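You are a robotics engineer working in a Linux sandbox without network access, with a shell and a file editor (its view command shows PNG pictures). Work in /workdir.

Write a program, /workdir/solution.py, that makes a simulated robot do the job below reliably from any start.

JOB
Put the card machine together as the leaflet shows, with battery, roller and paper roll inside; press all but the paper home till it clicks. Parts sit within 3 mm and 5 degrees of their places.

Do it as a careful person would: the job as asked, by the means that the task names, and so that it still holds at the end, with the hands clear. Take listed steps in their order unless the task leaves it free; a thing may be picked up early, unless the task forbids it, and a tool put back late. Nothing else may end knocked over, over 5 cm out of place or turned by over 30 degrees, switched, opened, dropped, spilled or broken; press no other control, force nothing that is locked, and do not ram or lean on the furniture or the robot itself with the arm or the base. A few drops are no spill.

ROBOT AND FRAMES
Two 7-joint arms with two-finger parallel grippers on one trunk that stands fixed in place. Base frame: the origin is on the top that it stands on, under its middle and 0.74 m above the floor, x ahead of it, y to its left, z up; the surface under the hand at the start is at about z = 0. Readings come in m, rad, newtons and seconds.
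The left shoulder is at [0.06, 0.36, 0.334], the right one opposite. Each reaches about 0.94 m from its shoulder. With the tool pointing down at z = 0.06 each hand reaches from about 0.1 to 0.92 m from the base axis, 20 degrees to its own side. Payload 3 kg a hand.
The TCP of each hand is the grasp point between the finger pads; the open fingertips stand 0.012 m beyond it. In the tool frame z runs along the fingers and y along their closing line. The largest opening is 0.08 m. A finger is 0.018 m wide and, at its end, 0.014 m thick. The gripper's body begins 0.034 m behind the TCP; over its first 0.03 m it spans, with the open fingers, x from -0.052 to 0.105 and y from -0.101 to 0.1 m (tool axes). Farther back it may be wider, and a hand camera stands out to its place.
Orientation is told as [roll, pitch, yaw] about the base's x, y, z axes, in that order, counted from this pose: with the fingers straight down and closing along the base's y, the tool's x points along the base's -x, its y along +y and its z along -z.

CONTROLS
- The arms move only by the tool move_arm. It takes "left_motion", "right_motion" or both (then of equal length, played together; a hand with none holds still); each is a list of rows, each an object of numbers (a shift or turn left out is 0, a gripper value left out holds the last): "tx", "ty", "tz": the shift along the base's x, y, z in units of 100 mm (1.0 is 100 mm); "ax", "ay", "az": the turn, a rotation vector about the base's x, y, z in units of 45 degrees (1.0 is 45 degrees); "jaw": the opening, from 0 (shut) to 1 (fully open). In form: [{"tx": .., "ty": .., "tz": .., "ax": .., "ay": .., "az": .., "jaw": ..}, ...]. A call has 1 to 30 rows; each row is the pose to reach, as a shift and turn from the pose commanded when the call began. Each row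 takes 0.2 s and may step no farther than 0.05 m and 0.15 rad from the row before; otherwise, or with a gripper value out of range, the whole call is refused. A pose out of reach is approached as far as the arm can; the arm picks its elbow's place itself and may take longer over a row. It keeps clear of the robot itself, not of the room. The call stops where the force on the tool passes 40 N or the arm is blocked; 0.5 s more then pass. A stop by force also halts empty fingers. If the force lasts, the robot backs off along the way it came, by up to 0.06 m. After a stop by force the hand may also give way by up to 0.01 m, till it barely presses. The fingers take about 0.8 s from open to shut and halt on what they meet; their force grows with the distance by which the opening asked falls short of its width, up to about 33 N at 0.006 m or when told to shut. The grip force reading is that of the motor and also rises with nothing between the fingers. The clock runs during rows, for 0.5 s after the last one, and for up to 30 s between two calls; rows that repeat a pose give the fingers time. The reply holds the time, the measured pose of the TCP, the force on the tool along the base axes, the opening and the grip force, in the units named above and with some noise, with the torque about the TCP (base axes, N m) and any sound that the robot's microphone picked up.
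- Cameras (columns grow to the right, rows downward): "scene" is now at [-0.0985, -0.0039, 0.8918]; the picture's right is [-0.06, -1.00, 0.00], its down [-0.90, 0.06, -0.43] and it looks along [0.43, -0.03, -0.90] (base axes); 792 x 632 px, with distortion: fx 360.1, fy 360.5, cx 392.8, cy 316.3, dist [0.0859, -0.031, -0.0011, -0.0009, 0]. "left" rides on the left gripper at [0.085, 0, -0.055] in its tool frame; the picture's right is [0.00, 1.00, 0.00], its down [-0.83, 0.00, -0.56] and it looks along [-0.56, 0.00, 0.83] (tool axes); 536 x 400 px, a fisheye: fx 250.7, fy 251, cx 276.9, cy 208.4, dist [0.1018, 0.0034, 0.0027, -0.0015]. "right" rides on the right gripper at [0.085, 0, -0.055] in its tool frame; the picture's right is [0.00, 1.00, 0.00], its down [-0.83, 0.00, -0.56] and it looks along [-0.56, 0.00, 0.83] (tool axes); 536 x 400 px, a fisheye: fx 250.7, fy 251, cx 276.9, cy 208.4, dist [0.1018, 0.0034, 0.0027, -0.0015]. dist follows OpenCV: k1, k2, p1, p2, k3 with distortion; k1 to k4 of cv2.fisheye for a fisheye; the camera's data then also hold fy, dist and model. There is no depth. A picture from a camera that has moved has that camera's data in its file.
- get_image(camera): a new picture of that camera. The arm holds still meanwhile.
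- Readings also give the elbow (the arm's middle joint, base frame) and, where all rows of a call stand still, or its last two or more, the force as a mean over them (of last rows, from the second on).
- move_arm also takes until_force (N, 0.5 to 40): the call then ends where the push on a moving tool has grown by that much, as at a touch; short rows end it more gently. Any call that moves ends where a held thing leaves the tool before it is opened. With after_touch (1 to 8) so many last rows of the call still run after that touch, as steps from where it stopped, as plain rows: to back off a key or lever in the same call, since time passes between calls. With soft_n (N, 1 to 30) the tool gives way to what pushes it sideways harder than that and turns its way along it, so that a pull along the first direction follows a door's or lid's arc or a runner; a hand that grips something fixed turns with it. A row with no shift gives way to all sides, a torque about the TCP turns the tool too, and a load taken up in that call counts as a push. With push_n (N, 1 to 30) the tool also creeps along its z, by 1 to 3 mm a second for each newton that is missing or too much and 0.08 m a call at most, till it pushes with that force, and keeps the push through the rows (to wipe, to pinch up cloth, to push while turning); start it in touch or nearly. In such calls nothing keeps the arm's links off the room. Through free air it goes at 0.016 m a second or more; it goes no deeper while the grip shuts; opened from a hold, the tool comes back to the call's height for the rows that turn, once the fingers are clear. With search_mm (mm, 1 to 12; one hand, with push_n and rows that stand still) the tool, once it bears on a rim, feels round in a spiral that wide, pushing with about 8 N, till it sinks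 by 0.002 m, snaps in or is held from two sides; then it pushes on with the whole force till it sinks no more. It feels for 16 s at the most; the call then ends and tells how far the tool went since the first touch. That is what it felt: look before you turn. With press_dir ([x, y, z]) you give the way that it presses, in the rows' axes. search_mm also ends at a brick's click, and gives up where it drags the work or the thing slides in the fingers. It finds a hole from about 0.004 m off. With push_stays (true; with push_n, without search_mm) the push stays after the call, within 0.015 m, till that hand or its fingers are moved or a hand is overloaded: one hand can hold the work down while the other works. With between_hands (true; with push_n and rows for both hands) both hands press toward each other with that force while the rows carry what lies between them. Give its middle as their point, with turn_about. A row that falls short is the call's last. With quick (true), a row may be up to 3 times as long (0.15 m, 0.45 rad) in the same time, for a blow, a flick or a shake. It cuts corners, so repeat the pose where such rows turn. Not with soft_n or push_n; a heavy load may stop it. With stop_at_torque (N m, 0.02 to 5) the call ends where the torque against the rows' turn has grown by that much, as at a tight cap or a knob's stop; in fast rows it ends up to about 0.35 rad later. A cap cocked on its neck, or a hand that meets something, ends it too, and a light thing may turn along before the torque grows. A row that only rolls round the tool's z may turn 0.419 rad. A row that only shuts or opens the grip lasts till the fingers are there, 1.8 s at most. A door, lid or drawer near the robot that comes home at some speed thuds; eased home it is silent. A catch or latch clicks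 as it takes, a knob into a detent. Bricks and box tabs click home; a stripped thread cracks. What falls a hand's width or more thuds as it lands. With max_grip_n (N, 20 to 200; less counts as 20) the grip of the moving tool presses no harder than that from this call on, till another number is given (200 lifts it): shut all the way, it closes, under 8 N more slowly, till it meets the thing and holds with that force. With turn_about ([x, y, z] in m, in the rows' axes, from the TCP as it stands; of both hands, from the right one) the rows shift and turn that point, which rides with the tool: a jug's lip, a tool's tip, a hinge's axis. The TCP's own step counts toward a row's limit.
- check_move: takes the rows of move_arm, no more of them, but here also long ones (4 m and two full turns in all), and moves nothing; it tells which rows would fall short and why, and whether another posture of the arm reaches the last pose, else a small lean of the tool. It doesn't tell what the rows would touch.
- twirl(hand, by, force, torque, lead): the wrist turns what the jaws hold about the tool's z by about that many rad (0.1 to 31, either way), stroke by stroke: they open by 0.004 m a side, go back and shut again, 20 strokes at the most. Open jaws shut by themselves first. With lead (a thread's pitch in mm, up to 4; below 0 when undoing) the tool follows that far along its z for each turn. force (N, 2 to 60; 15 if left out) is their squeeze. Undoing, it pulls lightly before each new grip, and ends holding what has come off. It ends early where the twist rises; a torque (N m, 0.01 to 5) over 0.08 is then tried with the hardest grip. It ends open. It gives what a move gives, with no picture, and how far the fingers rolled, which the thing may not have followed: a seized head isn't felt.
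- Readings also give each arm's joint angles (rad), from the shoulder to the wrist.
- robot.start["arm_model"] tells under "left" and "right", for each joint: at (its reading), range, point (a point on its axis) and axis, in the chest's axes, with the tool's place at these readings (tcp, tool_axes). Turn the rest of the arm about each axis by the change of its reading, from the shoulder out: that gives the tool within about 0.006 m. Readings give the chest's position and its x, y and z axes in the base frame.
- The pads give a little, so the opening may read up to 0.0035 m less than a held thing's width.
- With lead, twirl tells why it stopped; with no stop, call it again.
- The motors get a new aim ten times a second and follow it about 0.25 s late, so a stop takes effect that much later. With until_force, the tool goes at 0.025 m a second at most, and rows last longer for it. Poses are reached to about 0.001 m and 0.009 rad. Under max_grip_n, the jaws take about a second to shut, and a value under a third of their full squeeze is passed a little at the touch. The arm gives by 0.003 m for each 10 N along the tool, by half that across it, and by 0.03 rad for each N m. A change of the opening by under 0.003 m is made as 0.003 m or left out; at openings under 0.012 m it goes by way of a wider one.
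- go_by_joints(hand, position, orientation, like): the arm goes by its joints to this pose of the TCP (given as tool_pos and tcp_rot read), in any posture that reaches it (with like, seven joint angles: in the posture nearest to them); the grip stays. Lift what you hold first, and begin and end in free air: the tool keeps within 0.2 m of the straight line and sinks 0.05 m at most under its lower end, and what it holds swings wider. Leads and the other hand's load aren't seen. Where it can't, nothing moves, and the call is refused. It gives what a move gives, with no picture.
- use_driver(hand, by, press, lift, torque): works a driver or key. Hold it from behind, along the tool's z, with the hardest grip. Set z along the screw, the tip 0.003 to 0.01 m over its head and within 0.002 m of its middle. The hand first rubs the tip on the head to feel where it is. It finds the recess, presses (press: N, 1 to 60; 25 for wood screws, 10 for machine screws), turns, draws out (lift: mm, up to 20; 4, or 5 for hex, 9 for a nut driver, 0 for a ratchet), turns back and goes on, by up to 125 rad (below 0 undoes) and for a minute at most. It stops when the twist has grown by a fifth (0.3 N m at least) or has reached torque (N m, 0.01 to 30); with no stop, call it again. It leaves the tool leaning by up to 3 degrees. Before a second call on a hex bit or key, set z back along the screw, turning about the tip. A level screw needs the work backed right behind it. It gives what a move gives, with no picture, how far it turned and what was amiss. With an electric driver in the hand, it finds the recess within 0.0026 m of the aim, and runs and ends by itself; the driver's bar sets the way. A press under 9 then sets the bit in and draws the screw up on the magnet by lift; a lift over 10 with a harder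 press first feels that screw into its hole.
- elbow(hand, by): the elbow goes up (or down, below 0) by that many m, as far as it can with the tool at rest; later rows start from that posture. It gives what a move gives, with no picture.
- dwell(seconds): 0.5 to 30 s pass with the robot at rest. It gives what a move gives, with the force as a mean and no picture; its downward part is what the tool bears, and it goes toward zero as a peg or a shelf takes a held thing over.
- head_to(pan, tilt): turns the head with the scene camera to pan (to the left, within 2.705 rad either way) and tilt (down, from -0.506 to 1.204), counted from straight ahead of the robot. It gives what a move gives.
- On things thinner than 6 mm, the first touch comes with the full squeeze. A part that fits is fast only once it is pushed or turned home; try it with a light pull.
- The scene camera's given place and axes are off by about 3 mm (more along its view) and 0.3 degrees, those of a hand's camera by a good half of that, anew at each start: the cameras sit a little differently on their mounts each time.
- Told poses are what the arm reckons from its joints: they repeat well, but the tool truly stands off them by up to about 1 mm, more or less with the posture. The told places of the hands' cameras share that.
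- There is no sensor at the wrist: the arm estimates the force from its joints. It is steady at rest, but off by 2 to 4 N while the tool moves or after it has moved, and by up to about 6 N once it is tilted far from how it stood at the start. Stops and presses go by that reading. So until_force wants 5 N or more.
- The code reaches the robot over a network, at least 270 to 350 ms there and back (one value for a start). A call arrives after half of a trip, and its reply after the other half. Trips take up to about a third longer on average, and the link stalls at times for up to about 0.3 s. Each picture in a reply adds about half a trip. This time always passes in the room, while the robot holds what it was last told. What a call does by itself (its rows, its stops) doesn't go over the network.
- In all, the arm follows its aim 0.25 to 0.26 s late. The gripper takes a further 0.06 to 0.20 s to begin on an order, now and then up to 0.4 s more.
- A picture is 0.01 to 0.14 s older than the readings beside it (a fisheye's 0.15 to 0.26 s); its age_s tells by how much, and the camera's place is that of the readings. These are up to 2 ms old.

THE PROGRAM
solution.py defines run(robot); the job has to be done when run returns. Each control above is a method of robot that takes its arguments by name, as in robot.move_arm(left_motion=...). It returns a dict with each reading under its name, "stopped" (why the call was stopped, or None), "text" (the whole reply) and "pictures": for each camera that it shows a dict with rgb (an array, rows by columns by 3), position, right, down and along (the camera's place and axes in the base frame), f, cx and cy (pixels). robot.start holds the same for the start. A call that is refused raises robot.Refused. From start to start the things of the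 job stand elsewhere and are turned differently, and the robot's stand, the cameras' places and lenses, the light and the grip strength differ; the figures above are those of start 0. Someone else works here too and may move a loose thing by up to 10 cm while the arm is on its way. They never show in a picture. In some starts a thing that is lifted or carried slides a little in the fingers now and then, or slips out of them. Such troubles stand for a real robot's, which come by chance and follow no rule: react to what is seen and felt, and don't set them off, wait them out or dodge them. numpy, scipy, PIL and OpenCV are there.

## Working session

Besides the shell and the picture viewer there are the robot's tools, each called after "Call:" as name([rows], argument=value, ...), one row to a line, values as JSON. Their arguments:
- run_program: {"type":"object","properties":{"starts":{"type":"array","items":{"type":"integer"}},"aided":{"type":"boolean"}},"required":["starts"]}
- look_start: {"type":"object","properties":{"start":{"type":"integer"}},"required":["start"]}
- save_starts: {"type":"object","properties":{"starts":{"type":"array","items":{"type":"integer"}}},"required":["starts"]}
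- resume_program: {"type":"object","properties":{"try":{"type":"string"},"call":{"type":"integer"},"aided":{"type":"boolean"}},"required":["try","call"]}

Start 0 reads:
t: 0.0
left_tool_pos: [0.5885, 0.2598, 0.3455]
left_tcp_rot: [0.003, 0.0, -0.007]
left_contact_force: [0.0, 0.0, 0.0]
left_ft_torque: [0.0, 0.0, 0.0]
left_finger_gap: 0.08
left_finger_force: 0.1
left_joint angles: [0.119, -0.038, 0.07, 2.079, 0.0, 1.101, 0.18]
left_elbow: [0.1289, 0.346, 0.653]
right_tool_pos: [0.5828, -0.2194, 0.3311]
right_tcp_rot: [0.0, 0.0, 0.0]
right_contact_force: [0.0, 0.0, 0.0]
right_ft_torque: [0.0, 0.0, 0.0]
right_finger_gap: 0.08
right_finger_force: 0.1
right_joint angles: [0.183, -0.017, 0.079, 2.091, 0.002, 1.066, 0.262]
right_elbow: [0.134, -0.3398, 0.6508]
chest position: [0.0002, 0.0, 0.3339]
chest axes: [[1.0, 0.0, 0.0], [0.0, 1.0, 0.0], [0.0, 0.0, 1.0]]
head pan, tilt: [-0.065, 1.122]
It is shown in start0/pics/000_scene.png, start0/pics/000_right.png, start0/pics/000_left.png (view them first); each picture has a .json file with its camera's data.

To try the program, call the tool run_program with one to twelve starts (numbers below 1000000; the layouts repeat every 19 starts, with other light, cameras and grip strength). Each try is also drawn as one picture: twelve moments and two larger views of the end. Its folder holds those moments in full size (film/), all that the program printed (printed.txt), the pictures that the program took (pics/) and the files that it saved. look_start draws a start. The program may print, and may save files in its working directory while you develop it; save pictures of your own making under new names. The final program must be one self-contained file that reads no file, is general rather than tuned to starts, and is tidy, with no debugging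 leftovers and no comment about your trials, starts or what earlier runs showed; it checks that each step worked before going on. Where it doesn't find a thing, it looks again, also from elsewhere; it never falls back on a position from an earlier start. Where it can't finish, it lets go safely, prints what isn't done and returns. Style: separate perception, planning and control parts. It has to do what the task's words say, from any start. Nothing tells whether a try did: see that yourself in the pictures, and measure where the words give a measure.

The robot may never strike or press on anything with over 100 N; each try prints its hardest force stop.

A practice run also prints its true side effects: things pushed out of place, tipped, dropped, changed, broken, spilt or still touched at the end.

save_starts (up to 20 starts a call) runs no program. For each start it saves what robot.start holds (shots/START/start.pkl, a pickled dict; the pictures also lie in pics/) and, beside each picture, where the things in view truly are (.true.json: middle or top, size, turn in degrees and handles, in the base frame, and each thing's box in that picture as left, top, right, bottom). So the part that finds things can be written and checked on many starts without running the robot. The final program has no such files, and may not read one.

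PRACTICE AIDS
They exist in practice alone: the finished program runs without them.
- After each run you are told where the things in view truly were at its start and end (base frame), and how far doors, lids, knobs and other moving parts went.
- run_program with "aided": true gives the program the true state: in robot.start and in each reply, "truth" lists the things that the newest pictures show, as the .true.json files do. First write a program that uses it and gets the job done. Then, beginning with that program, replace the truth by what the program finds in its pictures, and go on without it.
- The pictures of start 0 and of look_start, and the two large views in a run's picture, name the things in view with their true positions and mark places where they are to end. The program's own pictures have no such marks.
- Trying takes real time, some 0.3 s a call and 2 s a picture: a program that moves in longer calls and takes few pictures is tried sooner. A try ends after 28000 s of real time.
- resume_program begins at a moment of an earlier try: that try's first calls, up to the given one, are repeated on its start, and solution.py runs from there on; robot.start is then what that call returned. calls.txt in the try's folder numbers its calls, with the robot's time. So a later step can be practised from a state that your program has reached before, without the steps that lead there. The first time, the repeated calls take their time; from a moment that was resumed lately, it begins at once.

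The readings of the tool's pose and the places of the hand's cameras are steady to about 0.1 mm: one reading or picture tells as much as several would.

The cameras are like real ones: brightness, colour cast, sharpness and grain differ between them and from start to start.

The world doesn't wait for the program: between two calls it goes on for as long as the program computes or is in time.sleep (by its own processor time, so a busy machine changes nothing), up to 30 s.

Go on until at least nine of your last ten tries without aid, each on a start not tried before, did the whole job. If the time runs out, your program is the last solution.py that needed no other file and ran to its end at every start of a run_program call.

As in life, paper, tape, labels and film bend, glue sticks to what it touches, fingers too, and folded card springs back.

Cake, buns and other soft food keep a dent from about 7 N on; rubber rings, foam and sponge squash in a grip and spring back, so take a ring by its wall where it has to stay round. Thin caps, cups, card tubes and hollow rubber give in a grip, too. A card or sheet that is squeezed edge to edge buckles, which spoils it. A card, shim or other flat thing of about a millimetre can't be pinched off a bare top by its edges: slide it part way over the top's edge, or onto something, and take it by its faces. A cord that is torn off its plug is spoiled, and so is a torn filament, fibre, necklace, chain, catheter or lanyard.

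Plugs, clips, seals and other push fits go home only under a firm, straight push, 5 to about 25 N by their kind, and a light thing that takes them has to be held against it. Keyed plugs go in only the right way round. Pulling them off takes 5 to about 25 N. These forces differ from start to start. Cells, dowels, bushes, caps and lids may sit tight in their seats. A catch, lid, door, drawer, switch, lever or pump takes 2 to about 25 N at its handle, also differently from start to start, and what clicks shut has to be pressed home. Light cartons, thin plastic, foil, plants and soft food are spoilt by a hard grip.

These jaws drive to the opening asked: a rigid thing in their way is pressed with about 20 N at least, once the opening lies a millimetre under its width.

```bash
cd /workdir; ls -laR . | head -50; cat start0/pics/*.json; nproc; free -g; python3 -c "import cv2, numpy, scipy; print(cv2.__version__, numpy.__version__, scipy.__version__)"
```

```text
.:
total 16
drwxr-xr-x  4 agent agent 4096 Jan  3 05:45 .
drwxr-xr-x 22 root  root  4096 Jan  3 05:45 ..
drwxr-xr-x  2 agent agent 4096 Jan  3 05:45 pics
drwxr-xr-x  3 agent agent 4096 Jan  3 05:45 start0

./pics:
total 8
drwxr-xr-x 2 agent agent 4096 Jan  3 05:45 .
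drwxr-xr-x 4 agent agent 4096 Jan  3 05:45 ..

./start0:
total 12
drwxr-xr-x 3 agent agent 4096 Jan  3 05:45 .
drwxr-xr-x 4 agent agent 4096 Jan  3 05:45 ..
drwxr-xr-x 2 agent agent 4096 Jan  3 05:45 pics

./start0/pics:
total 1312
drwxr-xr-x 2 agent agent   4096 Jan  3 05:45 .
drwxr-xr-x 3 agent agent   4096 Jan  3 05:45 ..
-rw-r--r-- 1 agent agent    272 Jan  1  1970 000_left.json
-rw-r--r-- 1 agent agent 301577 Jan  1  1970 000_left.png
-rw-r--r-- 1 agent agent    270 Jan  1  1970 000_right.json
-rw-r--r-- 1 agent agent 299648 Jan  1  1970 000_right.png
-rw-r--r-- 1 agent agent    279 Jan  1  1970 000_scene.json
-rw-r--r-- 1 agent agent 716045 Jan  1  1970 000_scene.png
{"position": [0.5048, 0.2608, 0.3999], "right": [0.0091, 1.0, 0.0022], "down": [0.8271, -0.0087, 0.5621], "along": [0.5621, -0.0033, -0.8271], "f": 250.7, "cx": 276.9, "cy": 208.4, "fy": 251.0, "dist": [0.1018, 0.0034, 0.0027, -0.0015], "model": "fisheye", "age_s": 0.226}{"position": [0.497, -0.219, 0.386], "right": [0.0026, 1.0, -0.0007], "down": [0.8271, -0.0017, 0.5622], "along": [0.5622, -0.002, -0.8271], "f": 250.7, "cx": 276.9, "cy": 208.4, "fy": 251.0, "dist": [0.1018, 0.0034, 0.0027, -0.0015], "model": "fisheye", "age_s": 0.215}{"position": [-0.0985, -0.0039, 0.8918], "right": [-0.0637, -0.998, 0.0], "down": [-0.8993, 0.0574, -0.4336], "along": [0.4327, -0.0276, -0.9011], "f": 360.1, "cx": 392.8, "cy": 316.3, "fy": 360.5, "dist": [0.0859, -0.031, -0.0011, -0.0009, 0], "model": "radial", "age_s": 0.043}2
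               total        used        free      shared  buff/cache   available
Mem:               3           0           3           0           0           3
Swap:              0           0           0
4.12.0 2.3.5 1.16.1
```

View /workdir/start0/pics/000_scene.png

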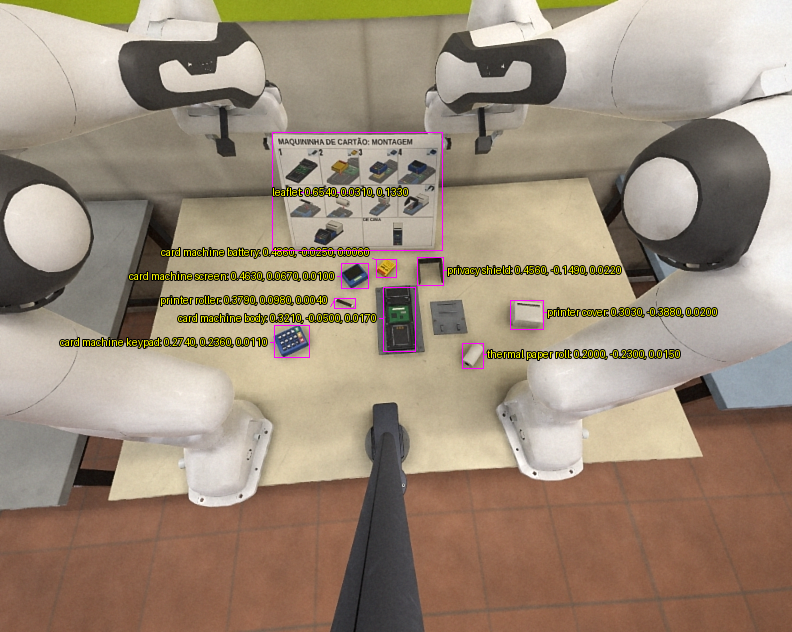

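View /workdir/start0/pics/000_right.png

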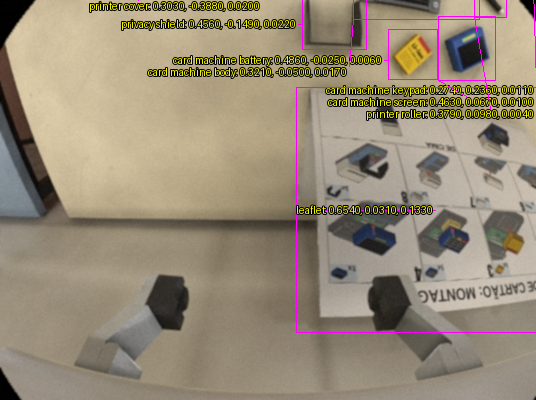

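View /workdir/start0/pics/000_left.png

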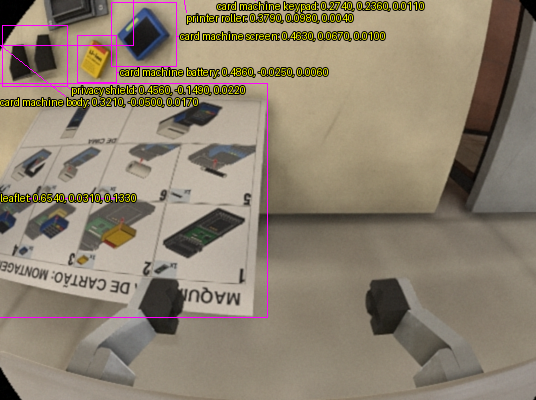

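Call:
save_starts(starts=[0,1,2,3,4,5,6,7,8,9,10,11,12,13,14,15,16,17,18])

```text
shots/0: start.pkl, pics/000_scene.true.json, pics/000_right.true.json, pics/000_left.true.json
shots/1: start.pkl, pics/000_scene.true.json, pics/000_right.true.json, pics/000_left.true.json
shots/2: start.pkl, pics/000_scene.true.json, pics/000_right.true.json, pics/000_left.true.json
shots/3: start.pkl, pics/000_scene.true.json, pics/000_right.true.json, pics/000_left.true.json
shots/4: start.pkl, pics/000_scene.true.json, pics/000_right.true.json, pics/000_left.true.json
shots/5: start.pkl, pics/000_scene.true.json, pics/000_right.true.json, pics/000_left.true.json
shots/6: start.pkl, pics/000_scene.true.json, pics/000_right.true.json, pics/000_left.true.json
shots/7: start.pkl, pics/000_scene.true.json, pics/000_right.true.json, pics/000_left.true.json
shots/8: start.pkl, pics/000_scene.true.json, pics/000_right.true.json, pics/000_left.true.json
shots/9: start.pkl, pics/000_scene.true.json, pics/000_right.true.json, pics/000_left.true.json
shots/10: start.pkl, pics/000_scene.true.json, pics/000_right.true.json, pics/000_left.true.json
shots/11: start.pkl, pics/000_scene.true.json, pics/000_right.true.json, pics/000_left.true.json
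shots/12: start.pkl, pics/000_scene.true.json, pics/000_right.true.json, pics/000_left.true.json
shots/13: start.pkl, pics/000_scene.true.json, pics/000_right.true.json, pics/000_left.true.json
shots/14: start.pkl, pics/000_scene.true.json, pics/000_right.true.json, pics/000_left.true.json
shots/15: start.pkl, pics/000_scene.true.json, pics/000_right.true.json, pics/000_left.true.json
shots/16: start.pkl, pics/000_scene.true.json, pics/000_right.true.json, pics/000_left.true.json
shots/17: start.pkl, pics/000_scene.true.json, pics/000_right.true.json, pics/000_left.true.json
shots/18: start.pkl, pics/000_scene.true.json, pics/000_right.true.json, pics/000_left.true.json
```

```bash
cd /workdir; cat shots/0/pics/000_scene.true.json; echo; ls shots/0/pics; python3 -c "
import pickle
d=pickle.load(open('shots/0/start.pkl','rb'))
for k,v in d.items():
    if k=='pictures':
        for c,p in v.items(): print(c,{a:(b if a!='rgb' else b.shape) for a,b in p.items()})
    else: print(k,':',v)
"
```

```text
{"time_s": 0.0, "things": [{"name": "thermal paper roll", "centre": [0.2, -0.23, 0.015], "size": [0.057, 0.03, 0.03], "yaw": 141.0, "tilt": 0, "foot_top_z": [0.0, 0.03], "box": [462, 343, 483, 368]}, {"name": "card machine battery", "centre": [0.486, -0.025, 0.006], "size": [0.036, 0.05, 0.012], "yaw": 48.0, "tilt": 0, "foot_top_z": [0.0, 0.012], "box": [376, 259, 396, 277]}, {"name": "card machine keypad", "centre": [0.274, 0.236, 0.011], "size": [0.06, 0.072, 0.022], "yaw": 24.0, "tilt": 0, "foot_top_z": [0.0, 0.022], "box": [274, 325, 309, 357]}, {"name": "card machine screen", "centre": [0.463, 0.067, 0.01], "size": [0.06, 0.052, 0.02], "yaw": -58.0, "tilt": 0, "foot_top_z": [0.0, 0.02], "box": [341, 263, 368, 288]}, {"name": "printer roller", "centre": [0.379, 0.098, 0.004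], "size": [0.058, 0.009, 0.009], "yaw": -117.0, "tilt": 0, "foot_top_z": [0.0, 0.009], "box": [334, 298, 355, 308]}, {"name": "printer cover", "centre": [0.303, -0.388, 0.02], "size": [0.071, 0.058, 0.04], "yaw": 79.0, "tilt": 0, "foot_top_z": [0.0, 0.04], "box": [510, 300, 543, 329]}, {"name": "privacy shield", "centre": [0.456, -0.149, 0.022], "size": [0.067, 0.06, 0.044], "yaw": -89.0, "tilt": 0, "foot_top_z": [0.0, 0.044], "box": [417, 257, 443, 285]}, {"name": "leaflet", "centre": [0.654, 0.031, 0.133], "size": [0.42, 0.193, 0.265], "yaw": -93.0, "tilt": 0, "foot_top_z": [0.0, 0.265], "box": [272, 132, 442, 250]}, {"name": "card machine body", "centre": [0.321, -0.05, 0.017], "size": [0.072, 0.186, 0.021], "yaw": -90.0, "tilt": 0, "foot_top_z": [0.006, 0.027], "box": [383, 287, 415, 351]}]}
000_left.json
000_left.png
000_left.true.json
000_right.json
000_right.png
000_right.true.json
000_scene.json
000_scene.png
000_scene.true.json
stopped : None
text : t: 0.0
left_tool_pos: [0.5885, 0.2598, 0.3455]
left_tcp_rot: [0.003, 0.0, -0.007]
left_contact_force: [0.0, 0.0, 0.0]
left_ft_torque: [0.0, 0.0, 0.0]
left_finger_gap: 0.08
left_finger_force: 0.1
left_joint angles: [0.119, -0.038, 0.07, 2.079, 0.0, 1.101, 0.18]
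left_elbow: [0.1289, 0.346, 0.653]
right_tool_pos: [0.5828, -0.2194, 0.3311]
right_tcp_rot: [0.0, 0.0, 0.0]
right_contact_force: [0.0, 0.0, 0.0]
right_ft_torque: [0.0, 0.0, 0.0]
right_finger_gap: 0.08
right_finger_force: 0.1
right_joint angles: [0.183, -0.017, 0.079, 2.091, 0.002, 1.066, 0.262]
right_elbow: [0.134, -0.3398, 0.6508]
chest position: [0.0002, 0.0, 0.3339]
chest axes: [[1.0, 0.0, 0.0], [0.0, 1.0, 0.0], [0.0, 0.0, 1.0]]
head pan, tilt: [-0.065, 1.122]
t : 0.0
left_tool_pos : [0.5885, 0.2598, 0.3455]
left_tcp_rot : [0.003, 0.0, -0.007]
left_contact_force : [0.0, 0.0, 0.0]
left_ft_torque : [0.0, 0.0, 0.0]
left_finger_gap : 0.08
left_finger_force : 0.1
left_joint angles : [0.119, -0.038, 0.07, 2.079, 0.0, 1.101, 0.18]
left_elbow : [0.1289, 0.346, 0.653]
right_tool_pos : [0.5828, -0.2194, 0.3311]
right_tcp_rot : [0.0, 0.0, 0.0]
right_contact_force : [0.0, 0.0, 0.0]
right_ft_torque : [0.0, 0.0, 0.0]
right_finger_gap : 0.08
right_finger_force : 0.1
right_joint angles : [0.183, -0.017, 0.079, 2.091, 0.002, 1.066, 0.262]
right_elbow : [0.134, -0.3398, 0.6508]
chest position : [0.0002, 0.0, 0.3339]
chest axes : [[1.0, 0.0, 0.0], [0.0, 1.0, 0.0], [0.0, 0.0, 1.0]]
head pan, tilt : [-0.065, 1.122]
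scene {'position': array([-0.0985, -0.0039,  0.8918]), 'right': array([-0.0637, -0.998 ,  0.    ]), 'down': array([-0.8993,  0.0574, -0.4336]), 'along': array([ 0.4327, -0.0276, -0.9011]), 'f': 360.1, 'cx': 392.8, 'cy': 316.3, 'fy': 360.5, 'dist': array([ 0.0859, -0.031 , -0.0011, -0.0009,  0.    ]), 'model': 'radial', 'age_s': 0.043, 'rgb': (632, 792, 3)}
right {'position': array([ 0.497, -0.219,  0.386]), 'right': array([ 2.6e-03,  1.0e+00, -7.0e-04]), 'down': array([ 0.8271, -0.0017,  0.5622]), 'along': array([ 0.5622, -0.002 , -0.8271]), 'f': 250.7, 'cx': 276.9, 'cy': 208.4, 'fy': 251.0, 'dist': array([ 0.1018,  0.0034,  0.0027, -0.0015]), 'model': 'fisheye', 'age_s': 0.215, 'rgb': (400, 536, 3)}
left {'position': array([0.5048, 0.2608, 0.3999]), 'right': array([0.0091, 1.    , 0.0022]), 'down': array([ 0.8271, -0.0087,  0.5621]), 'along': array([ 0.5621, -0.0033, -0.8271]), 'f': 250.7, 'cx': 276.9, 'cy': 208.4, 'fy': 251.0, 'dist': array([ 0.1018,  0.0034,  0.0027, -0.0015]), 'model': 'fisheye', 'age_s': 0.226, 'rgb': (400, 536, 3)}
arm_model : {'left': {'at': [0.11781, -0.0384, 0.06946, 2.07904, 0.0, 1.102, 0.18047], 'range': [[-2.86234, 2.86234], [-1.72788, 1.72788], [-2.86234, 2.86234], [0.10472, 3.03687], [-2.86234, 2.86234], [-0.57596, 3.12414], [-3.64774, 2.07694]], 'point': [[0.06, 0.36, 0.0], [0.06, 0.36, 0.0], [0.0479, 0.3614, 0.3158], [0.1289, 0.3461, 0.319], [0.5021, 0.2756, 0.2187], [0.5021, 0.2756, 0.2187], [0.5885, 0.2596, 0.1116]], 'axis': [[0.0, 0.0, -1.0], [0.1176, 0.9931, 0.0], [0.0381, -0.0045, -0.9993], [0.1862, 0.9825, 0.0027], [-0.8763, 0.1648, 0.4528], [0.1862, 0.9825, 0.0027], [0.0006, -0.0029, 1.0]], 'slides': [False, False, False, False, False, False, False], 'tcp': [0.5884, 0.2598, 0.0116], 'tool_axes': [[-1.0, 0.0068, 0.0007], [0.0068, 1.0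, 0.0029], [-0.0006, 0.0029, -1.0]]}, 'right': {'at': [0.18343, -0.01676, 0.07889, 2.0916, 0.00157, 1.06709, 0.26197], 'range': [[-2.86234, 2.86234], [-1.72788, 1.72788], [-2.86234, 2.86234], [0.10472, 3.03687], [-2.86234, 2.86234], [-0.57596, 3.12414], [-3.64774, 2.07694]], 'point': [[0.06, -0.36, 0.0], [0.06, -0.36, 0.0], [0.0548, -0.361, 0.316], [0.1345, -0.3396, 0.3174], [0.4977, -0.2422, 0.2041], [0.4977, -0.2422, 0.2041], [0.5827, -0.2194, 0.0971]], 'axis': [[0.0, 0.0, 1.0], [-0.1823, 0.9832, 0.0], [-0.0165, -0.0031, 0.9999], [-0.2593, 0.9658, -0.0013], [0.8458, 0.2264, -0.483], [-0.2585, 0.966, 0.0001], [-0.0004, 0.0, -1.0]], 'slides': [False, False, False, False, False, False, False], 'tcp': [0.5827, -0.2194, -0.0029], 'tool_axes': [[-1.0, 0.0004, 0.0004], [0.0004, 1.0, 0.0], [-0.0004, 0.0, -1.0]]}}
```

```bash
cd /workdir; python3 -c "
import json,pickle
for s in range(19):
    d=json.load(open(f'shots/{s}/pics/000_scene.true.json'))
    st=pickle.load(open(f'shots/{s}/start.pkl','rb'))
    print(s, st['left_tool_pos'], st['right_tool_pos'], st['chest position'], st['arm_model']['left']['point'][0], st['pictures']['scene']['rgb'].shape, st['pictures']['left']['rgb'].shape, st['pictures']['left']['f'],st['pictures']['scene']['f'])
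    for t in d['things']:
        print('   ',t['name'][-12:].ljust(12),t['centre'],t['size'],t['yaw'],t['tilt'],t['foot_top_z'], [k for k in t if k not in ('name','centre','size','yaw','tilt','foot_top_z','box')] or '')
"
```

```text
0 [0.5885, 0.2598, 0.3455] [0.5828, -0.2194, 0.3311] [0.0002, 0.0, 0.3339] [0.06, 0.36, 0.0] (632, 792, 3) (400, 536, 3) 250.7 360.1
    l paper roll [0.2, -0.23, 0.015] [0.057, 0.03, 0.03] 141.0 0 [0.0, 0.03] 
    hine battery [0.486, -0.025, 0.006] [0.036, 0.05, 0.012] 48.0 0 [0.0, 0.012] 
    chine keypad [0.274, 0.236, 0.011] [0.06, 0.072, 0.022] 24.0 0 [0.0, 0.022] 
    chine screen [0.463, 0.067, 0.01] [0.06, 0.052, 0.02] -58.0 0 [0.0, 0.02] 
    inter roller [0.379, 0.098, 0.004] [0.058, 0.009, 0.009] -117.0 0 [0.0, 0.009] 
    rinter cover [0.303, -0.388, 0.02] [0.071, 0.058, 0.04] 79.0 0 [0.0, 0.04] 
    ivacy shield [0.456, -0.149, 0.022] [0.067, 0.06, 0.044] -89.0 0 [0.0, 0.044] 
    leaflet      [0.654, 0.031, 0.133] [0.42, 0.193, 0.265] -93.0 0 [0.0, 0.265] 
    machine body [0.321, -0.05, 0.017] [0.072, 0.186, 0.021] -90.0 0 [0.006, 0.027] 
1 [0.5228, 0.4143, 0.2598] [0.5549, -0.0723, 0.2935] [0.0002, -0.0, 0.3339] [0.06, 0.36, 0.0] (632, 792, 3) (400, 536, 3) 250.7 342.3
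    l paper roll [0.376, 0.18, 0.015] [0.057, 0.03, 0.03] -158.0 0 [0.0, 0.03] 
    hine battery [0.438, -0.089, 0.006] [0.036, 0.05, 0.012] 121.0 0 [0.0, 0.012] 
    chine keypad [0.255, 0.184, 0.011] [0.06, 0.072, 0.022] -162.0 0 [0.0, 0.022] 
    chine screen [0.483, 0.214, 0.01] [0.06, 0.052, 0.02] 135.0 0 [0.0, 0.02] 
    inter roller [0.473, 0.064, 0.004] [0.058, 0.009, 0.009] 112.0 0 [0.0, 0.009] 
    rinter cover [0.448, -0.21, 0.02] [0.071, 0.058, 0.04] 178.0 0 [0.0, 0.04] 
    ivacy shield [0.208, -0.167, 0.022] [0.067, 0.06, 0.044] 86.0 0 [0.0, 0.044] 
    leaflet      [0.655, 0.083, 0.133] [0.42, 0.193, 0.265] -93.0 0 [0.0, 0.265] 
    machine body [0.321, 0.05, 0.017] [0.072, 0.186, 0.021] -90.0 0 [0.006, 0.027] 
2 [0.4438, 0.3432, 0.3244] [0.6202, -0.1246, 0.2988] [-0.0001, -0.0002, 0.334] [0.06, 0.36, 0.0] (632, 792, 3) (400, 536, 3) 250.7 361.8
    l paper roll [0.462, 0.023, 0.015] [0.057, 0.03, 0.03] 136.0 0 [0.0, 0.03] 
    hine battery [0.248, 0.262, 0.006] [0.036, 0.05, 0.012] 53.0 0 [0.0, 0.012] 
    chine keypad [0.286, 0.445, 0.011] [0.06, 0.072, 0.022] -140.0 0 [0.0, 0.022] 
    chine screen [0.371, 0.275, 0.01] [0.06, 0.052, 0.02] 44.0 0 [0.0, 0.02] 
    inter roller [0.466, -0.082, 0.004] [0.058, 0.009, 0.009] -152.0 0 [0.0, 0.009] 
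    rinter cover [0.411, -0.206, 0.02] [0.071, 0.058, 0.04] -93.0 0 [0.0, 0.04] 
    ivacy shield [0.269, -0.181, 0.022] [0.067, 0.06, 0.044] -172.0 0 [0.0, 0.044] 
    leaflet      [0.653, 0.061, 0.133] [0.42, 0.193, 0.265] -90.0 0 [0.0, 0.265] 
    machine body [0.321, 0.1, 0.017] [0.072, 0.186, 0.021] -90.0 0 [0.006, 0.027] 
3 [0.608, 0.1032, 0.259] [0.4481, -0.3347, 0.2696] [-0.0, -0.0001, 0.334] [0.06, 0.36, 0.0] (632, 792, 3) (400, 536, 3) 250.7 354.8
    l paper roll [0.249, -0.123, 0.017] [0.057, 0.03, 0.03] -15.0 8 [-0.002, 0.036] 
    hine battery [0.16, -0.111, 0.006] [0.036, 0.05, 0.012] 12.0 0 [0.0, 0.012] 
    chine keypad [0.179, 0.246, 0.011] [0.06, 0.072, 0.022] 8.0 0 [0.0, 0.022] 
    chine screen [0.442, 0.108, 0.01] [0.06, 0.052, 0.02] -39.0 0 [0.0, 0.02] 
    inter roller [0.323, 0.079, 0.004] [0.058, 0.009, 0.009] -156.0 0 [0.0, 0.009] 
    rinter cover [0.482, -0.242, 0.02] [0.071, 0.058, 0.04] -142.0 0 [0.0, 0.04] 
    ivacy shield [0.28, -0.38, 0.022] [0.067, 0.06, 0.044] 96.0 0 [0.0, 0.044] 
    leaflet      [0.655, -0.069, 0.133] [0.42, 0.193, 0.265] -86.0 0 [0.0, 0.265] 
    machine body [0.321, -0.05, 0.017] [0.072, 0.186, 0.021] -90.0 0 [0.006, 0.027] 
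4 [0.6284, 0.1997, 0.2673] [0.5455, -0.212, 0.3263] [-0.0, 0.0, 0.3341] [0.06, 0.36, 0.0] (632, 792, 3) (400, 536, 3) 250.7 399.8
    l paper roll [0.213, -0.272, 0.015] [0.057, 0.03, 0.03] 24.0 0 [0.0, 0.03] 
    hine battery [0.387, 0.294, 0.006] [0.036, 0.05, 0.012] 143.0 0 [0.0, 0.012] 
    chine keypad [0.09, 0.208, 0.011] [0.06, 0.072, 0.022] 25.0 0 [0.0, 0.022] 
    chine screen [0.244, 0.183, 0.01] [0.06, 0.052, 0.02] 179.0 0 [0.0, 0.02] 
    inter roller [0.138, 0.082, 0.004] [0.058, 0.009, 0.009] 62.0 0 [0.0, 0.009] 
    rinter cover [0.477, 0.087, 0.02] [0.071, 0.058, 0.04] -29.0 0 [0.0, 0.04] 
    ivacy shield [0.472, -0.064, 0.022] [0.067, 0.06, 0.044] -64.0 0 [0.0, 0.044] 
    leaflet      [0.657, 0.093, 0.133] [0.42, 0.193, 0.265] -87.0 0 [0.0, 0.265] 
    machine body [0.321, 0.05, 0.017] [0.072, 0.186, 0.021] -90.0 0 [0.006, 0.027] 
5 [0.5281, 0.4152, 0.263] [0.5565, -0.0618, 0.345] [-0.0002, -0.0001, 0.3342] [0.06, 0.36, 0.0] (632, 792, 3) (400, 536, 3) 250.7 346.1
    l paper roll [0.418, -0.045, 0.015] [0.057, 0.03, 0.03] -146.0 0 [0.0, 0.03] 
    hine battery [0.1, 0.103, 0.006] [0.036, 0.05, 0.012] -45.0 0 [0.0, 0.012] 
    chine keypad [0.185, 0.259, 0.011] [0.06, 0.072, 0.022] -46.0 0 [0.0, 0.022] 
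    chine screen [0.306, 0.281, 0.01] [0.06, 0.052, 0.02] 135.0 0 [0.0, 0.02] 
    inter roller [0.444, 0.117, 0.004] [0.058, 0.009, 0.009] -15.0 0 [0.0, 0.009] 
    rinter cover [0.312, -0.252, 0.02] [0.071, 0.058, 0.04] 159.0 0 [0.0, 0.04] 
    ivacy shield [0.138, -0.082, 0.022] [0.067, 0.06, 0.044] 73.0 0 [0.0, 0.044] 
    leaflet      [0.614, -0.026, 0.133] [0.42, 0.193, 0.265] -92.0 0 [0.0, 0.265] 
6 [0.6148, 0.1767, 0.2771] [0.5018, -0.2771, 0.3054] [0.0, 0.0, 0.334] [0.06, 0.36, 0.0] (632, 792, 3) (400, 536, 3) 250.7 367.5
    l paper roll [0.181, -0.062, 0.015] [0.057, 0.03, 0.03] -80.0 0 [0.0, 0.03] 
    hine battery [0.497, 0.028, 0.006] [0.036, 0.05, 0.012] -74.0 0 [0.0, 0.012] 
    chine keypad [0.402, 0.269, 0.011] [0.06, 0.072, 0.022] -123.0 0 [0.0, 0.022] 
    chine screen [0.145, 0.173, 0.01] [0.06, 0.052, 0.02] -7.0 0 [0.0, 0.02] 
    inter roller [0.497, -0.075, 0.004] [0.058, 0.009, 0.009] -114.0 0 [0.0, 0.009] 
    rinter cover [0.385, -0.218, 0.02] [0.071, 0.058, 0.04] 31.0 0 [0.0, 0.04] 
    ivacy shield [0.188, -0.218, 0.022] [0.067, 0.06, 0.044] -106.0 0 [0.0, 0.044] 
    leaflet      [0.649, -0.073, 0.133] [0.42, 0.193, 0.265] -90.0 0 [0.0, 0.265] 
    machine body [0.321, 0.05, 0.017] [0.072, 0.186, 0.021] -90.0 0 [0.006, 0.027] 
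7 [0.5122, 0.4092, 0.3307] [0.6187, -0.0808, 0.2598] [0.0, 0.0, 0.3339] [0.06, 0.36, 0.0] (632, 792, 3) (400, 536, 3) 250.7 383.7
    l paper roll [0.351, 0.186, 0.015] [0.057, 0.03, 0.03] -63.0 0 [0.0, 0.03] 
    hine battery [0.163, 0.192, 0.006] [0.036, 0.05, 0.012] 134.0 0 [0.0, 0.012] 
    chine keypad [0.265, 0.266, 0.011] [0.06, 0.072, 0.022] 97.0 0 [0.0, 0.022] 
    chine screen [0.499, 0.208, 0.01] [0.06, 0.052, 0.02] 17.0 0 [0.0, 0.02] 
    inter roller [0.262, 0.134, 0.008] [0.058, 0.009, 0.009] -86.0 7 [0.0, 0.015] 
    rinter cover [0.156, -0.06, 0.02] [0.071, 0.058, 0.04] 100.0 0 [0.0, 0.04] 
    ivacy shield [0.138, -0.184, 0.022] [0.067, 0.06, 0.044] -49.0 0 [0.0, 0.044] 
    leaflet      [0.663, -0.05, 0.133] [0.42, 0.193, 0.265] -89.0 0 [0.0, 0.265] 
    machine body [0.321, 0.05, 0.017] [0.072, 0.186, 0.021] -90.0 0 [0.006, 0.027] 
8 [0.5217, 0.3033, 0.3262] [0.5895, -0.1647, 0.3495] [0.0, -0.0001, 0.3339] [0.06, 0.36, 0.0] (632, 792, 3) (400, 536, 3) 250.7 336.2
    l paper roll [0.089, -0.051, 0.015] [0.057, 0.03, 0.03] -28.0 0 [0.0, 0.03] 
    hine battery [0.422, 0.122, 0.006] [0.036, 0.05, 0.012] -17.0 0 [0.0, 0.012] 
    chine keypad [0.272, 0.286, 0.011] [0.06, 0.072, 0.022] 134.0 0 [0.0, 0.022] 
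    chine screen [0.397, 0.249, 0.01] [0.06, 0.052, 0.02] -36.0 0 [0.0, 0.02] 
    inter roller [0.355, 0.031, 0.004] [0.058, 0.009, 0.009] -1.0 0 [0.0, 0.009] 
    rinter cover [0.409, -0.211, 0.02] [0.071, 0.058, 0.04] -160.0 0 [0.0, 0.04] 
    ivacy shield [0.379, -0.11, 0.022] [0.067, 0.06, 0.044] -158.0 0 [0.0, 0.044] 
    leaflet      [0.594, 0.056, 0.133] [0.42, 0.193, 0.265] -82.0 0 [0.0, 0.265] 
    machine body [0.271, 0.1, 0.017] [0.072, 0.186, 0.021] -90.0 0 [0.006, 0.027] 
9 [0.4875, 0.1748, 0.327] [0.5267, -0.3528, 0.3156] [0.0, -0.0, 0.3341] [0.06, 0.36, 0.0] (632, 792, 3) (400, 536, 3) 250.7 337.5
    l paper roll [0.163, -0.102, 0.015] [0.057, 0.03, 0.03] -66.0 0 [0.0, 0.03] 
    hine battery [0.499, 0.193, 0.006] [0.036, 0.05, 0.012] -165.0 0 [0.0, 0.012] 
    chine keypad [0.323, 0.23, 0.011] [0.06, 0.072, 0.022] -177.0 0 [0.0, 0.022] 
    chine screen [0.401, 0.064, 0.01] [0.06, 0.052, 0.02] 167.0 0 [0.0, 0.02] 
    inter roller [0.273, 0.073, 0.004] [0.058, 0.009, 0.009] -158.0 0 [0.0, 0.009] 
    rinter cover [0.464, -0.173, 0.02] [0.071, 0.058, 0.04] -81.0 0 [0.0, 0.04] 
    ivacy shield [0.316, -0.311, 0.022] [0.067, 0.06, 0.044] -165.0 0 [0.0, 0.044] 
    leaflet      [0.646, -0.091, 0.133] [0.42, 0.193, 0.265] -92.0 0 [0.0, 0.265] 
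    machine body [0.321, -0.05, 0.017] [0.072, 0.186, 0.021] -90.0 0 [0.006, 0.027] 
10 [0.6238, -0.0213, 0.3203] [0.423, -0.4458, 0.2786] [-0.0, 0.0001, 0.334] [0.06, 0.36, 0.0] (632, 792, 3) (400, 536, 3) 250.7 310.9
    l paper roll [0.138, -0.23, 0.015] [0.057, 0.03, 0.03] 25.0 0 [0.0, 0.03] 
    hine battery [0.288, 0.049, 0.006] [0.036, 0.05, 0.012] -90.0 0 [0.0, 0.012] 
    chine keypad [0.477, -0.04, 0.011] [0.06, 0.072, 0.022] -37.0 0 [0.0, 0.022] 
    chine screen [0.386, 0.112, 0.01] [0.06, 0.052, 0.02] -150.0 0 [0.0, 0.02] 
    inter roller [0.211, -0.22, 0.004] [0.058, 0.009, 0.009] 43.0 0 [0.0, 0.009] 
    rinter cover [0.467, -0.233, 0.02] [0.071, 0.058, 0.04] -82.0 0 [0.0, 0.04] 
    ivacy shield [0.456, -0.364, 0.022] [0.067, 0.06, 0.044] -39.0 0 [0.0, 0.044] 
    leaflet      [0.649, -0.233, 0.133] [0.42, 0.193, 0.265] -90.0 0 [0.0, 0.265] 
    machine body [0.321, -0.1, 0.017] [0.072, 0.186, 0.021] -90.0 0 [0.006, 0.027] 
11 [0.613, 0.1531, 0.3482] [0.5319, -0.374, 0.291] [0.0001, -0.0001, 0.334] [0.06, 0.36, 0.0] (632, 792, 3) (400, 536, 3) 250.7 355.1
    l paper roll [0.183, -0.256, 0.015] [0.057, 0.03, 0.03] -14.0 0 [0.0, 0.03] 
    hine battery [0.087, -0.019, 0.006] [0.036, 0.05, 0.012] 149.0 0 [0.0, 0.012] 
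    chine keypad [0.089, 0.214, 0.011] [0.06, 0.072, 0.022] -63.0 0 [0.0, 0.022] 
    chine screen [0.367, 0.134, 0.01] [0.06, 0.052, 0.02] -20.0 0 [0.0, 0.02] 
    inter roller [0.109, 0.023, 0.004] [0.058, 0.009, 0.009] -173.0 60 [-0.002, 0.01] 
    rinter cover [0.373, -0.289, 0.02] [0.071, 0.058, 0.04] 48.0 0 [0.0, 0.04] 
    ivacy shield [0.416, -0.143, 0.022] [0.067, 0.06, 0.044] 19.0 0 [0.0, 0.044] 
    leaflet      [0.581, 0.057, 0.133] [0.42, 0.193, 0.265] -90.0 0 [0.0, 0.265] 
12 [0.662, 0.0338, 0.3191] [0.5421, -0.4201, 0.2547] [-0.0001, 0.0001, 0.3339] [0.06, 0.36, 0.0] (632, 792, 3) (400, 536, 3) 250.7 306.5
    l paper roll [0.445, -0.135, 0.015] [0.057, 0.03, 0.03] 99.0 112 [-0.005, 0.035] 
    hine battery [0.344, 0.243, 0.006] [0.036, 0.05, 0.012] 74.0 0 [0.0, 0.012] 
    chine keypad [0.43, 0.091, 0.011] [0.06, 0.072, 0.022] 18.0 0 [0.0, 0.022] 
    chine screen [0.285, 0.138, 0.01] [0.06, 0.052, 0.02] 178.0 0 [0.0, 0.02] 
    inter roller [0.526, -0.279, 0.004] [0.058, 0.009, 0.009] -45.0 0 [0.0, 0.009] 
    rinter cover [0.291, -0.335, 0.02] [0.071, 0.058, 0.04] -38.0 0 [0.0, 0.04] 
    ivacy shield [0.078, -0.161, 0.022] [0.067, 0.06, 0.044] -39.0 0 [0.0, 0.044] 
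    leaflet      [0.591, 0.065, 0.133] [0.42, 0.193, 0.265] -91.0 0 [0.0, 0.265] 
13 [0.6033, 0.3402, 0.2503] [0.5083, -0.2145, 0.3311] [-0.0, 0.0001, 0.3342] [0.06, 0.36, 0.0] (632, 792, 3) (400, 536, 3) 250.7 354.3
    l paper roll [0.299, 0.256, 0.015] [0.057, 0.03, 0.03] -122.0 0 [0.0, 0.03] 
    hine battery [0.13, 0.123, 0.006] [0.036, 0.05, 0.012] 110.0 0 [0.0, 0.012] 
    chine keypad [0.49, 0.08, 0.011] [0.06, 0.072, 0.022] -55.0 0 [0.0, 0.022] 
    chine screen [0.207, 0.229, 0.01] [0.06, 0.052, 0.02] -80.0 0 [0.0, 0.02] 
    inter roller [0.313, -0.184, 0.004] [0.058, 0.009, 0.009] 78.0 0 [0.0, 0.009] 
    rinter cover [0.131, -0.189, 0.02] [0.071, 0.058, 0.04] -158.0 0 [0.0, 0.04] 
    ivacy shield [0.54, -0.177, 0.022] [0.067, 0.06, 0.044] -50.0 0 [0.0, 0.044] 
    leaflet      [0.666, 0.115, 0.133] [0.42, 0.193, 0.265] -92.0 0 [0.0, 0.265] 
14 [0.5489, -0.0654, 0.3028] [0.4682, -0.4811, 0.29] [0.0001, -0.0, 0.3338] [0.06, 0.36, 0.0] (632, 792, 3) (400, 536, 3) 250.7 365.3
    l paper roll [0.169, -0.038, 0.015] [0.057, 0.03, 0.03] -94.0 0 [0.0, 0.03] 
    hine battery [0.471, -0.086, 0.006] [0.036, 0.05, 0.012] 154.0 0 [0.0, 0.012] 
    chine keypad [0.294, 0.176, 0.011] [0.06, 0.072, 0.022] 38.0 0 [0.0, 0.022] 
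    chine screen [0.37, 0.067, 0.01] [0.06, 0.052, 0.02] -75.0 0 [0.0, 0.02] 
    inter roller [0.394, -0.433, 0.004] [0.058, 0.009, 0.009] -57.0 0 [0.0, 0.009] 
    rinter cover [0.45, -0.317, 0.02] [0.071, 0.058, 0.04] -113.0 0 [0.0, 0.04] 
    ivacy shield [0.154, -0.232, 0.022] [0.067, 0.06, 0.044] -109.0 0 [0.0, 0.044] 
    leaflet      [0.646, -0.103, 0.133] [0.42, 0.193, 0.265] -86.0 0 [0.0, 0.265] 
    machine body [0.321, -0.1, 0.017] [0.072, 0.186, 0.021] -90.0 0 [0.006, 0.027] 
15 [0.552, 0.0937, 0.2796] [0.4916, -0.3844, 0.3087] [0.0002, 0.0001, 0.334] [0.06, 0.36, 0.0] (632, 792, 3) (400, 536, 3) 250.7 346.5
    l paper roll [0.21, -0.297, 0.015] [0.057, 0.03, 0.03] 86.0 0 [0.0, 0.03] 
    hine battery [0.125, -0.052, 0.006] [0.036, 0.05, 0.012] -143.0 0 [0.0, 0.012] 
    chine keypad [0.256, 0.206, 0.011] [0.06, 0.072, 0.022] 110.0 0 [0.0, 0.022] 
    chine screen [0.403, 0.236, 0.01] [0.06, 0.052, 0.02] 72.0 0 [0.0, 0.02] 
    inter roller [0.439, -0.148, 0.004] [0.058, 0.009, 0.009] -153.0 0 [0.0, 0.009] 
    rinter cover [0.254, -0.188, 0.02] [0.071, 0.058, 0.04] -79.0 0 [0.0, 0.04] 
    ivacy shield [0.452, -0.225, 0.022] [0.067, 0.06, 0.044] 36.0 0 [0.0, 0.044] 
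    leaflet      [0.613, 0.114, 0.133] [0.42, 0.193, 0.265] -99.0 0 [0.0, 0.265] 
    machine body [0.321, 0.05, 0.017] [0.072, 0.186, 0.021] -90.0 0 [0.006, 0.027] 
16 [0.5543, 0.0794, 0.3131] [0.4719, -0.4373, 0.2922] [0.0002, -0.0001, 0.334] [0.06, 0.36, 0.0] (632, 792, 3) (400, 536, 3) 250.7 306.5
    l paper roll [0.101, -0.213, 0.015] [0.057, 0.03, 0.03] 30.0 0 [0.0, 0.03] 
    hine battery [0.271, 0.172, 0.006] [0.036, 0.05, 0.012] -154.0 0 [0.0, 0.012] 
    chine keypad [0.232, 0.298, 0.011] [0.06, 0.072, 0.022] 166.0 0 [0.0, 0.022] 
    chine screen [0.379, 0.195, 0.01] [0.06, 0.052, 0.02] -1.0 0 [0.0, 0.02] 
    inter roller [0.46, -0.275, 0.004] [0.058, 0.009, 0.009] 91.0 0 [0.0, 0.009] 
    rinter cover [0.444, 0.042, 0.02] [0.071, 0.058, 0.04] -108.0 0 [0.0, 0.04] 
    ivacy shield [0.322, -0.244, 0.022] [0.067, 0.06, 0.044] 51.0 0 [0.0, 0.044] 
    leaflet      [0.611, 0.051, 0.133] [0.42, 0.193, 0.265] -91.0 0 [0.0, 0.265] 
    machine body [0.271, 0.0, 0.017] [0.072, 0.186, 0.021] -90.0 0 [0.006, 0.027] 
17 [0.4333, 0.5429, 0.3524] [0.5562, -0.0122, 0.3397] [-0.0001, 0.0, 0.334] [0.06, 0.36, 0.0] (632, 792, 3) (400, 536, 3) 250.7 383.2
    l paper roll [0.175, 0.15, 0.015] [0.057, 0.03, 0.03] -106.0 0 [0.0, 0.03] 
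    hine battery [0.374, 0.338, 0.006] [0.036, 0.05, 0.012] -142.0 0 [0.0, 0.012] 
    chine keypad [0.195, 0.273, 0.011] [0.06, 0.072, 0.022] 79.0 0 [0.0, 0.022] 
    chine screen [0.466, -0.136, 0.01] [0.06, 0.052, 0.02] 176.0 0 [0.0, 0.02] 
    inter roller [0.273, 0.224, 0.004] [0.058, 0.009, 0.009] 51.0 0 [0.0, 0.009] 
    rinter cover [0.347, -0.216, 0.02] [0.071, 0.058, 0.04] 169.0 0 [0.0, 0.04] 
    ivacy shield [0.127, -0.151, 0.022] [0.067, 0.06, 0.044] -90.0 0 [0.0, 0.044] 
    leaflet      [0.618, 0.151, 0.133] [0.42, 0.193, 0.265] -105.0 0 [0.0, 0.265] 
    machine body [0.321, 0.05, 0.017] [0.072, 0.186, 0.021] -90.0 0 [0.006, 0.027] 
18 [0.5836, 0.2811, 0.2656] [0.5576, -0.2142, 0.2726] [0.0, -0.0001, 0.3341] [0.06, 0.36, 0.0] (632, 792, 3) (400, 536, 3) 250.7 328.6
    l paper roll [0.398, -0.121, 0.015] [0.057, 0.03, 0.03] 39.0 0 [0.0, 0.03] 
    hine battery [0.1, -0.035, 0.006] [0.036, 0.05, 0.012] 90.0 0 [0.0, 0.012] 
    chine keypad [0.336, 0.329, 0.011] [0.06, 0.072, 0.022] 64.0 0 [0.0, 0.022] 
    chine screen [0.383, 0.215, 0.01] [0.06, 0.052, 0.02] 51.0 0 [0.0, 0.02] 
    inter roller [0.421, -0.02, 0.004] [0.058, 0.009, 0.009] 14.0 0 [0.0, 0.009] 
    rinter cover [0.398, -0.303, 0.02] [0.071, 0.058, 0.04] -114.0 0 [0.0, 0.04] 
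    ivacy shield [0.204, -0.24, 0.022] [0.067, 0.06, 0.044] 10.0 0 [0.0, 0.044] 
    leaflet      [0.599, 0.074, 0.133] [0.42, 0.193, 0.265] -88.0 0 [0.0, 0.265] 
```

```bash
cd /workdir; mkdir -p v; python3 -c "
import cv2,numpy as np
ims=[cv2.imread(f'shots/{s}/pics/000_scene.png') for s in range(19)]
for k in range(0,19,4):
    g=ims[k:k+4]
    while len(g)<4: g.append(np.zeros_like(ims[0]))
    cv2.imwrite(f'v/sc{k//4}.png',np.vstack([np.hstack(g[:2]),np.hstack(g[2:])]))
im=ims[0][120:380,260:560]
cv2.imwrite('v/z0.png',cv2.resize(im,None,fx=4.5,fy=4.5,interpolation=cv2.INTER_CUBIC))
"
```

```text
(no output)
```

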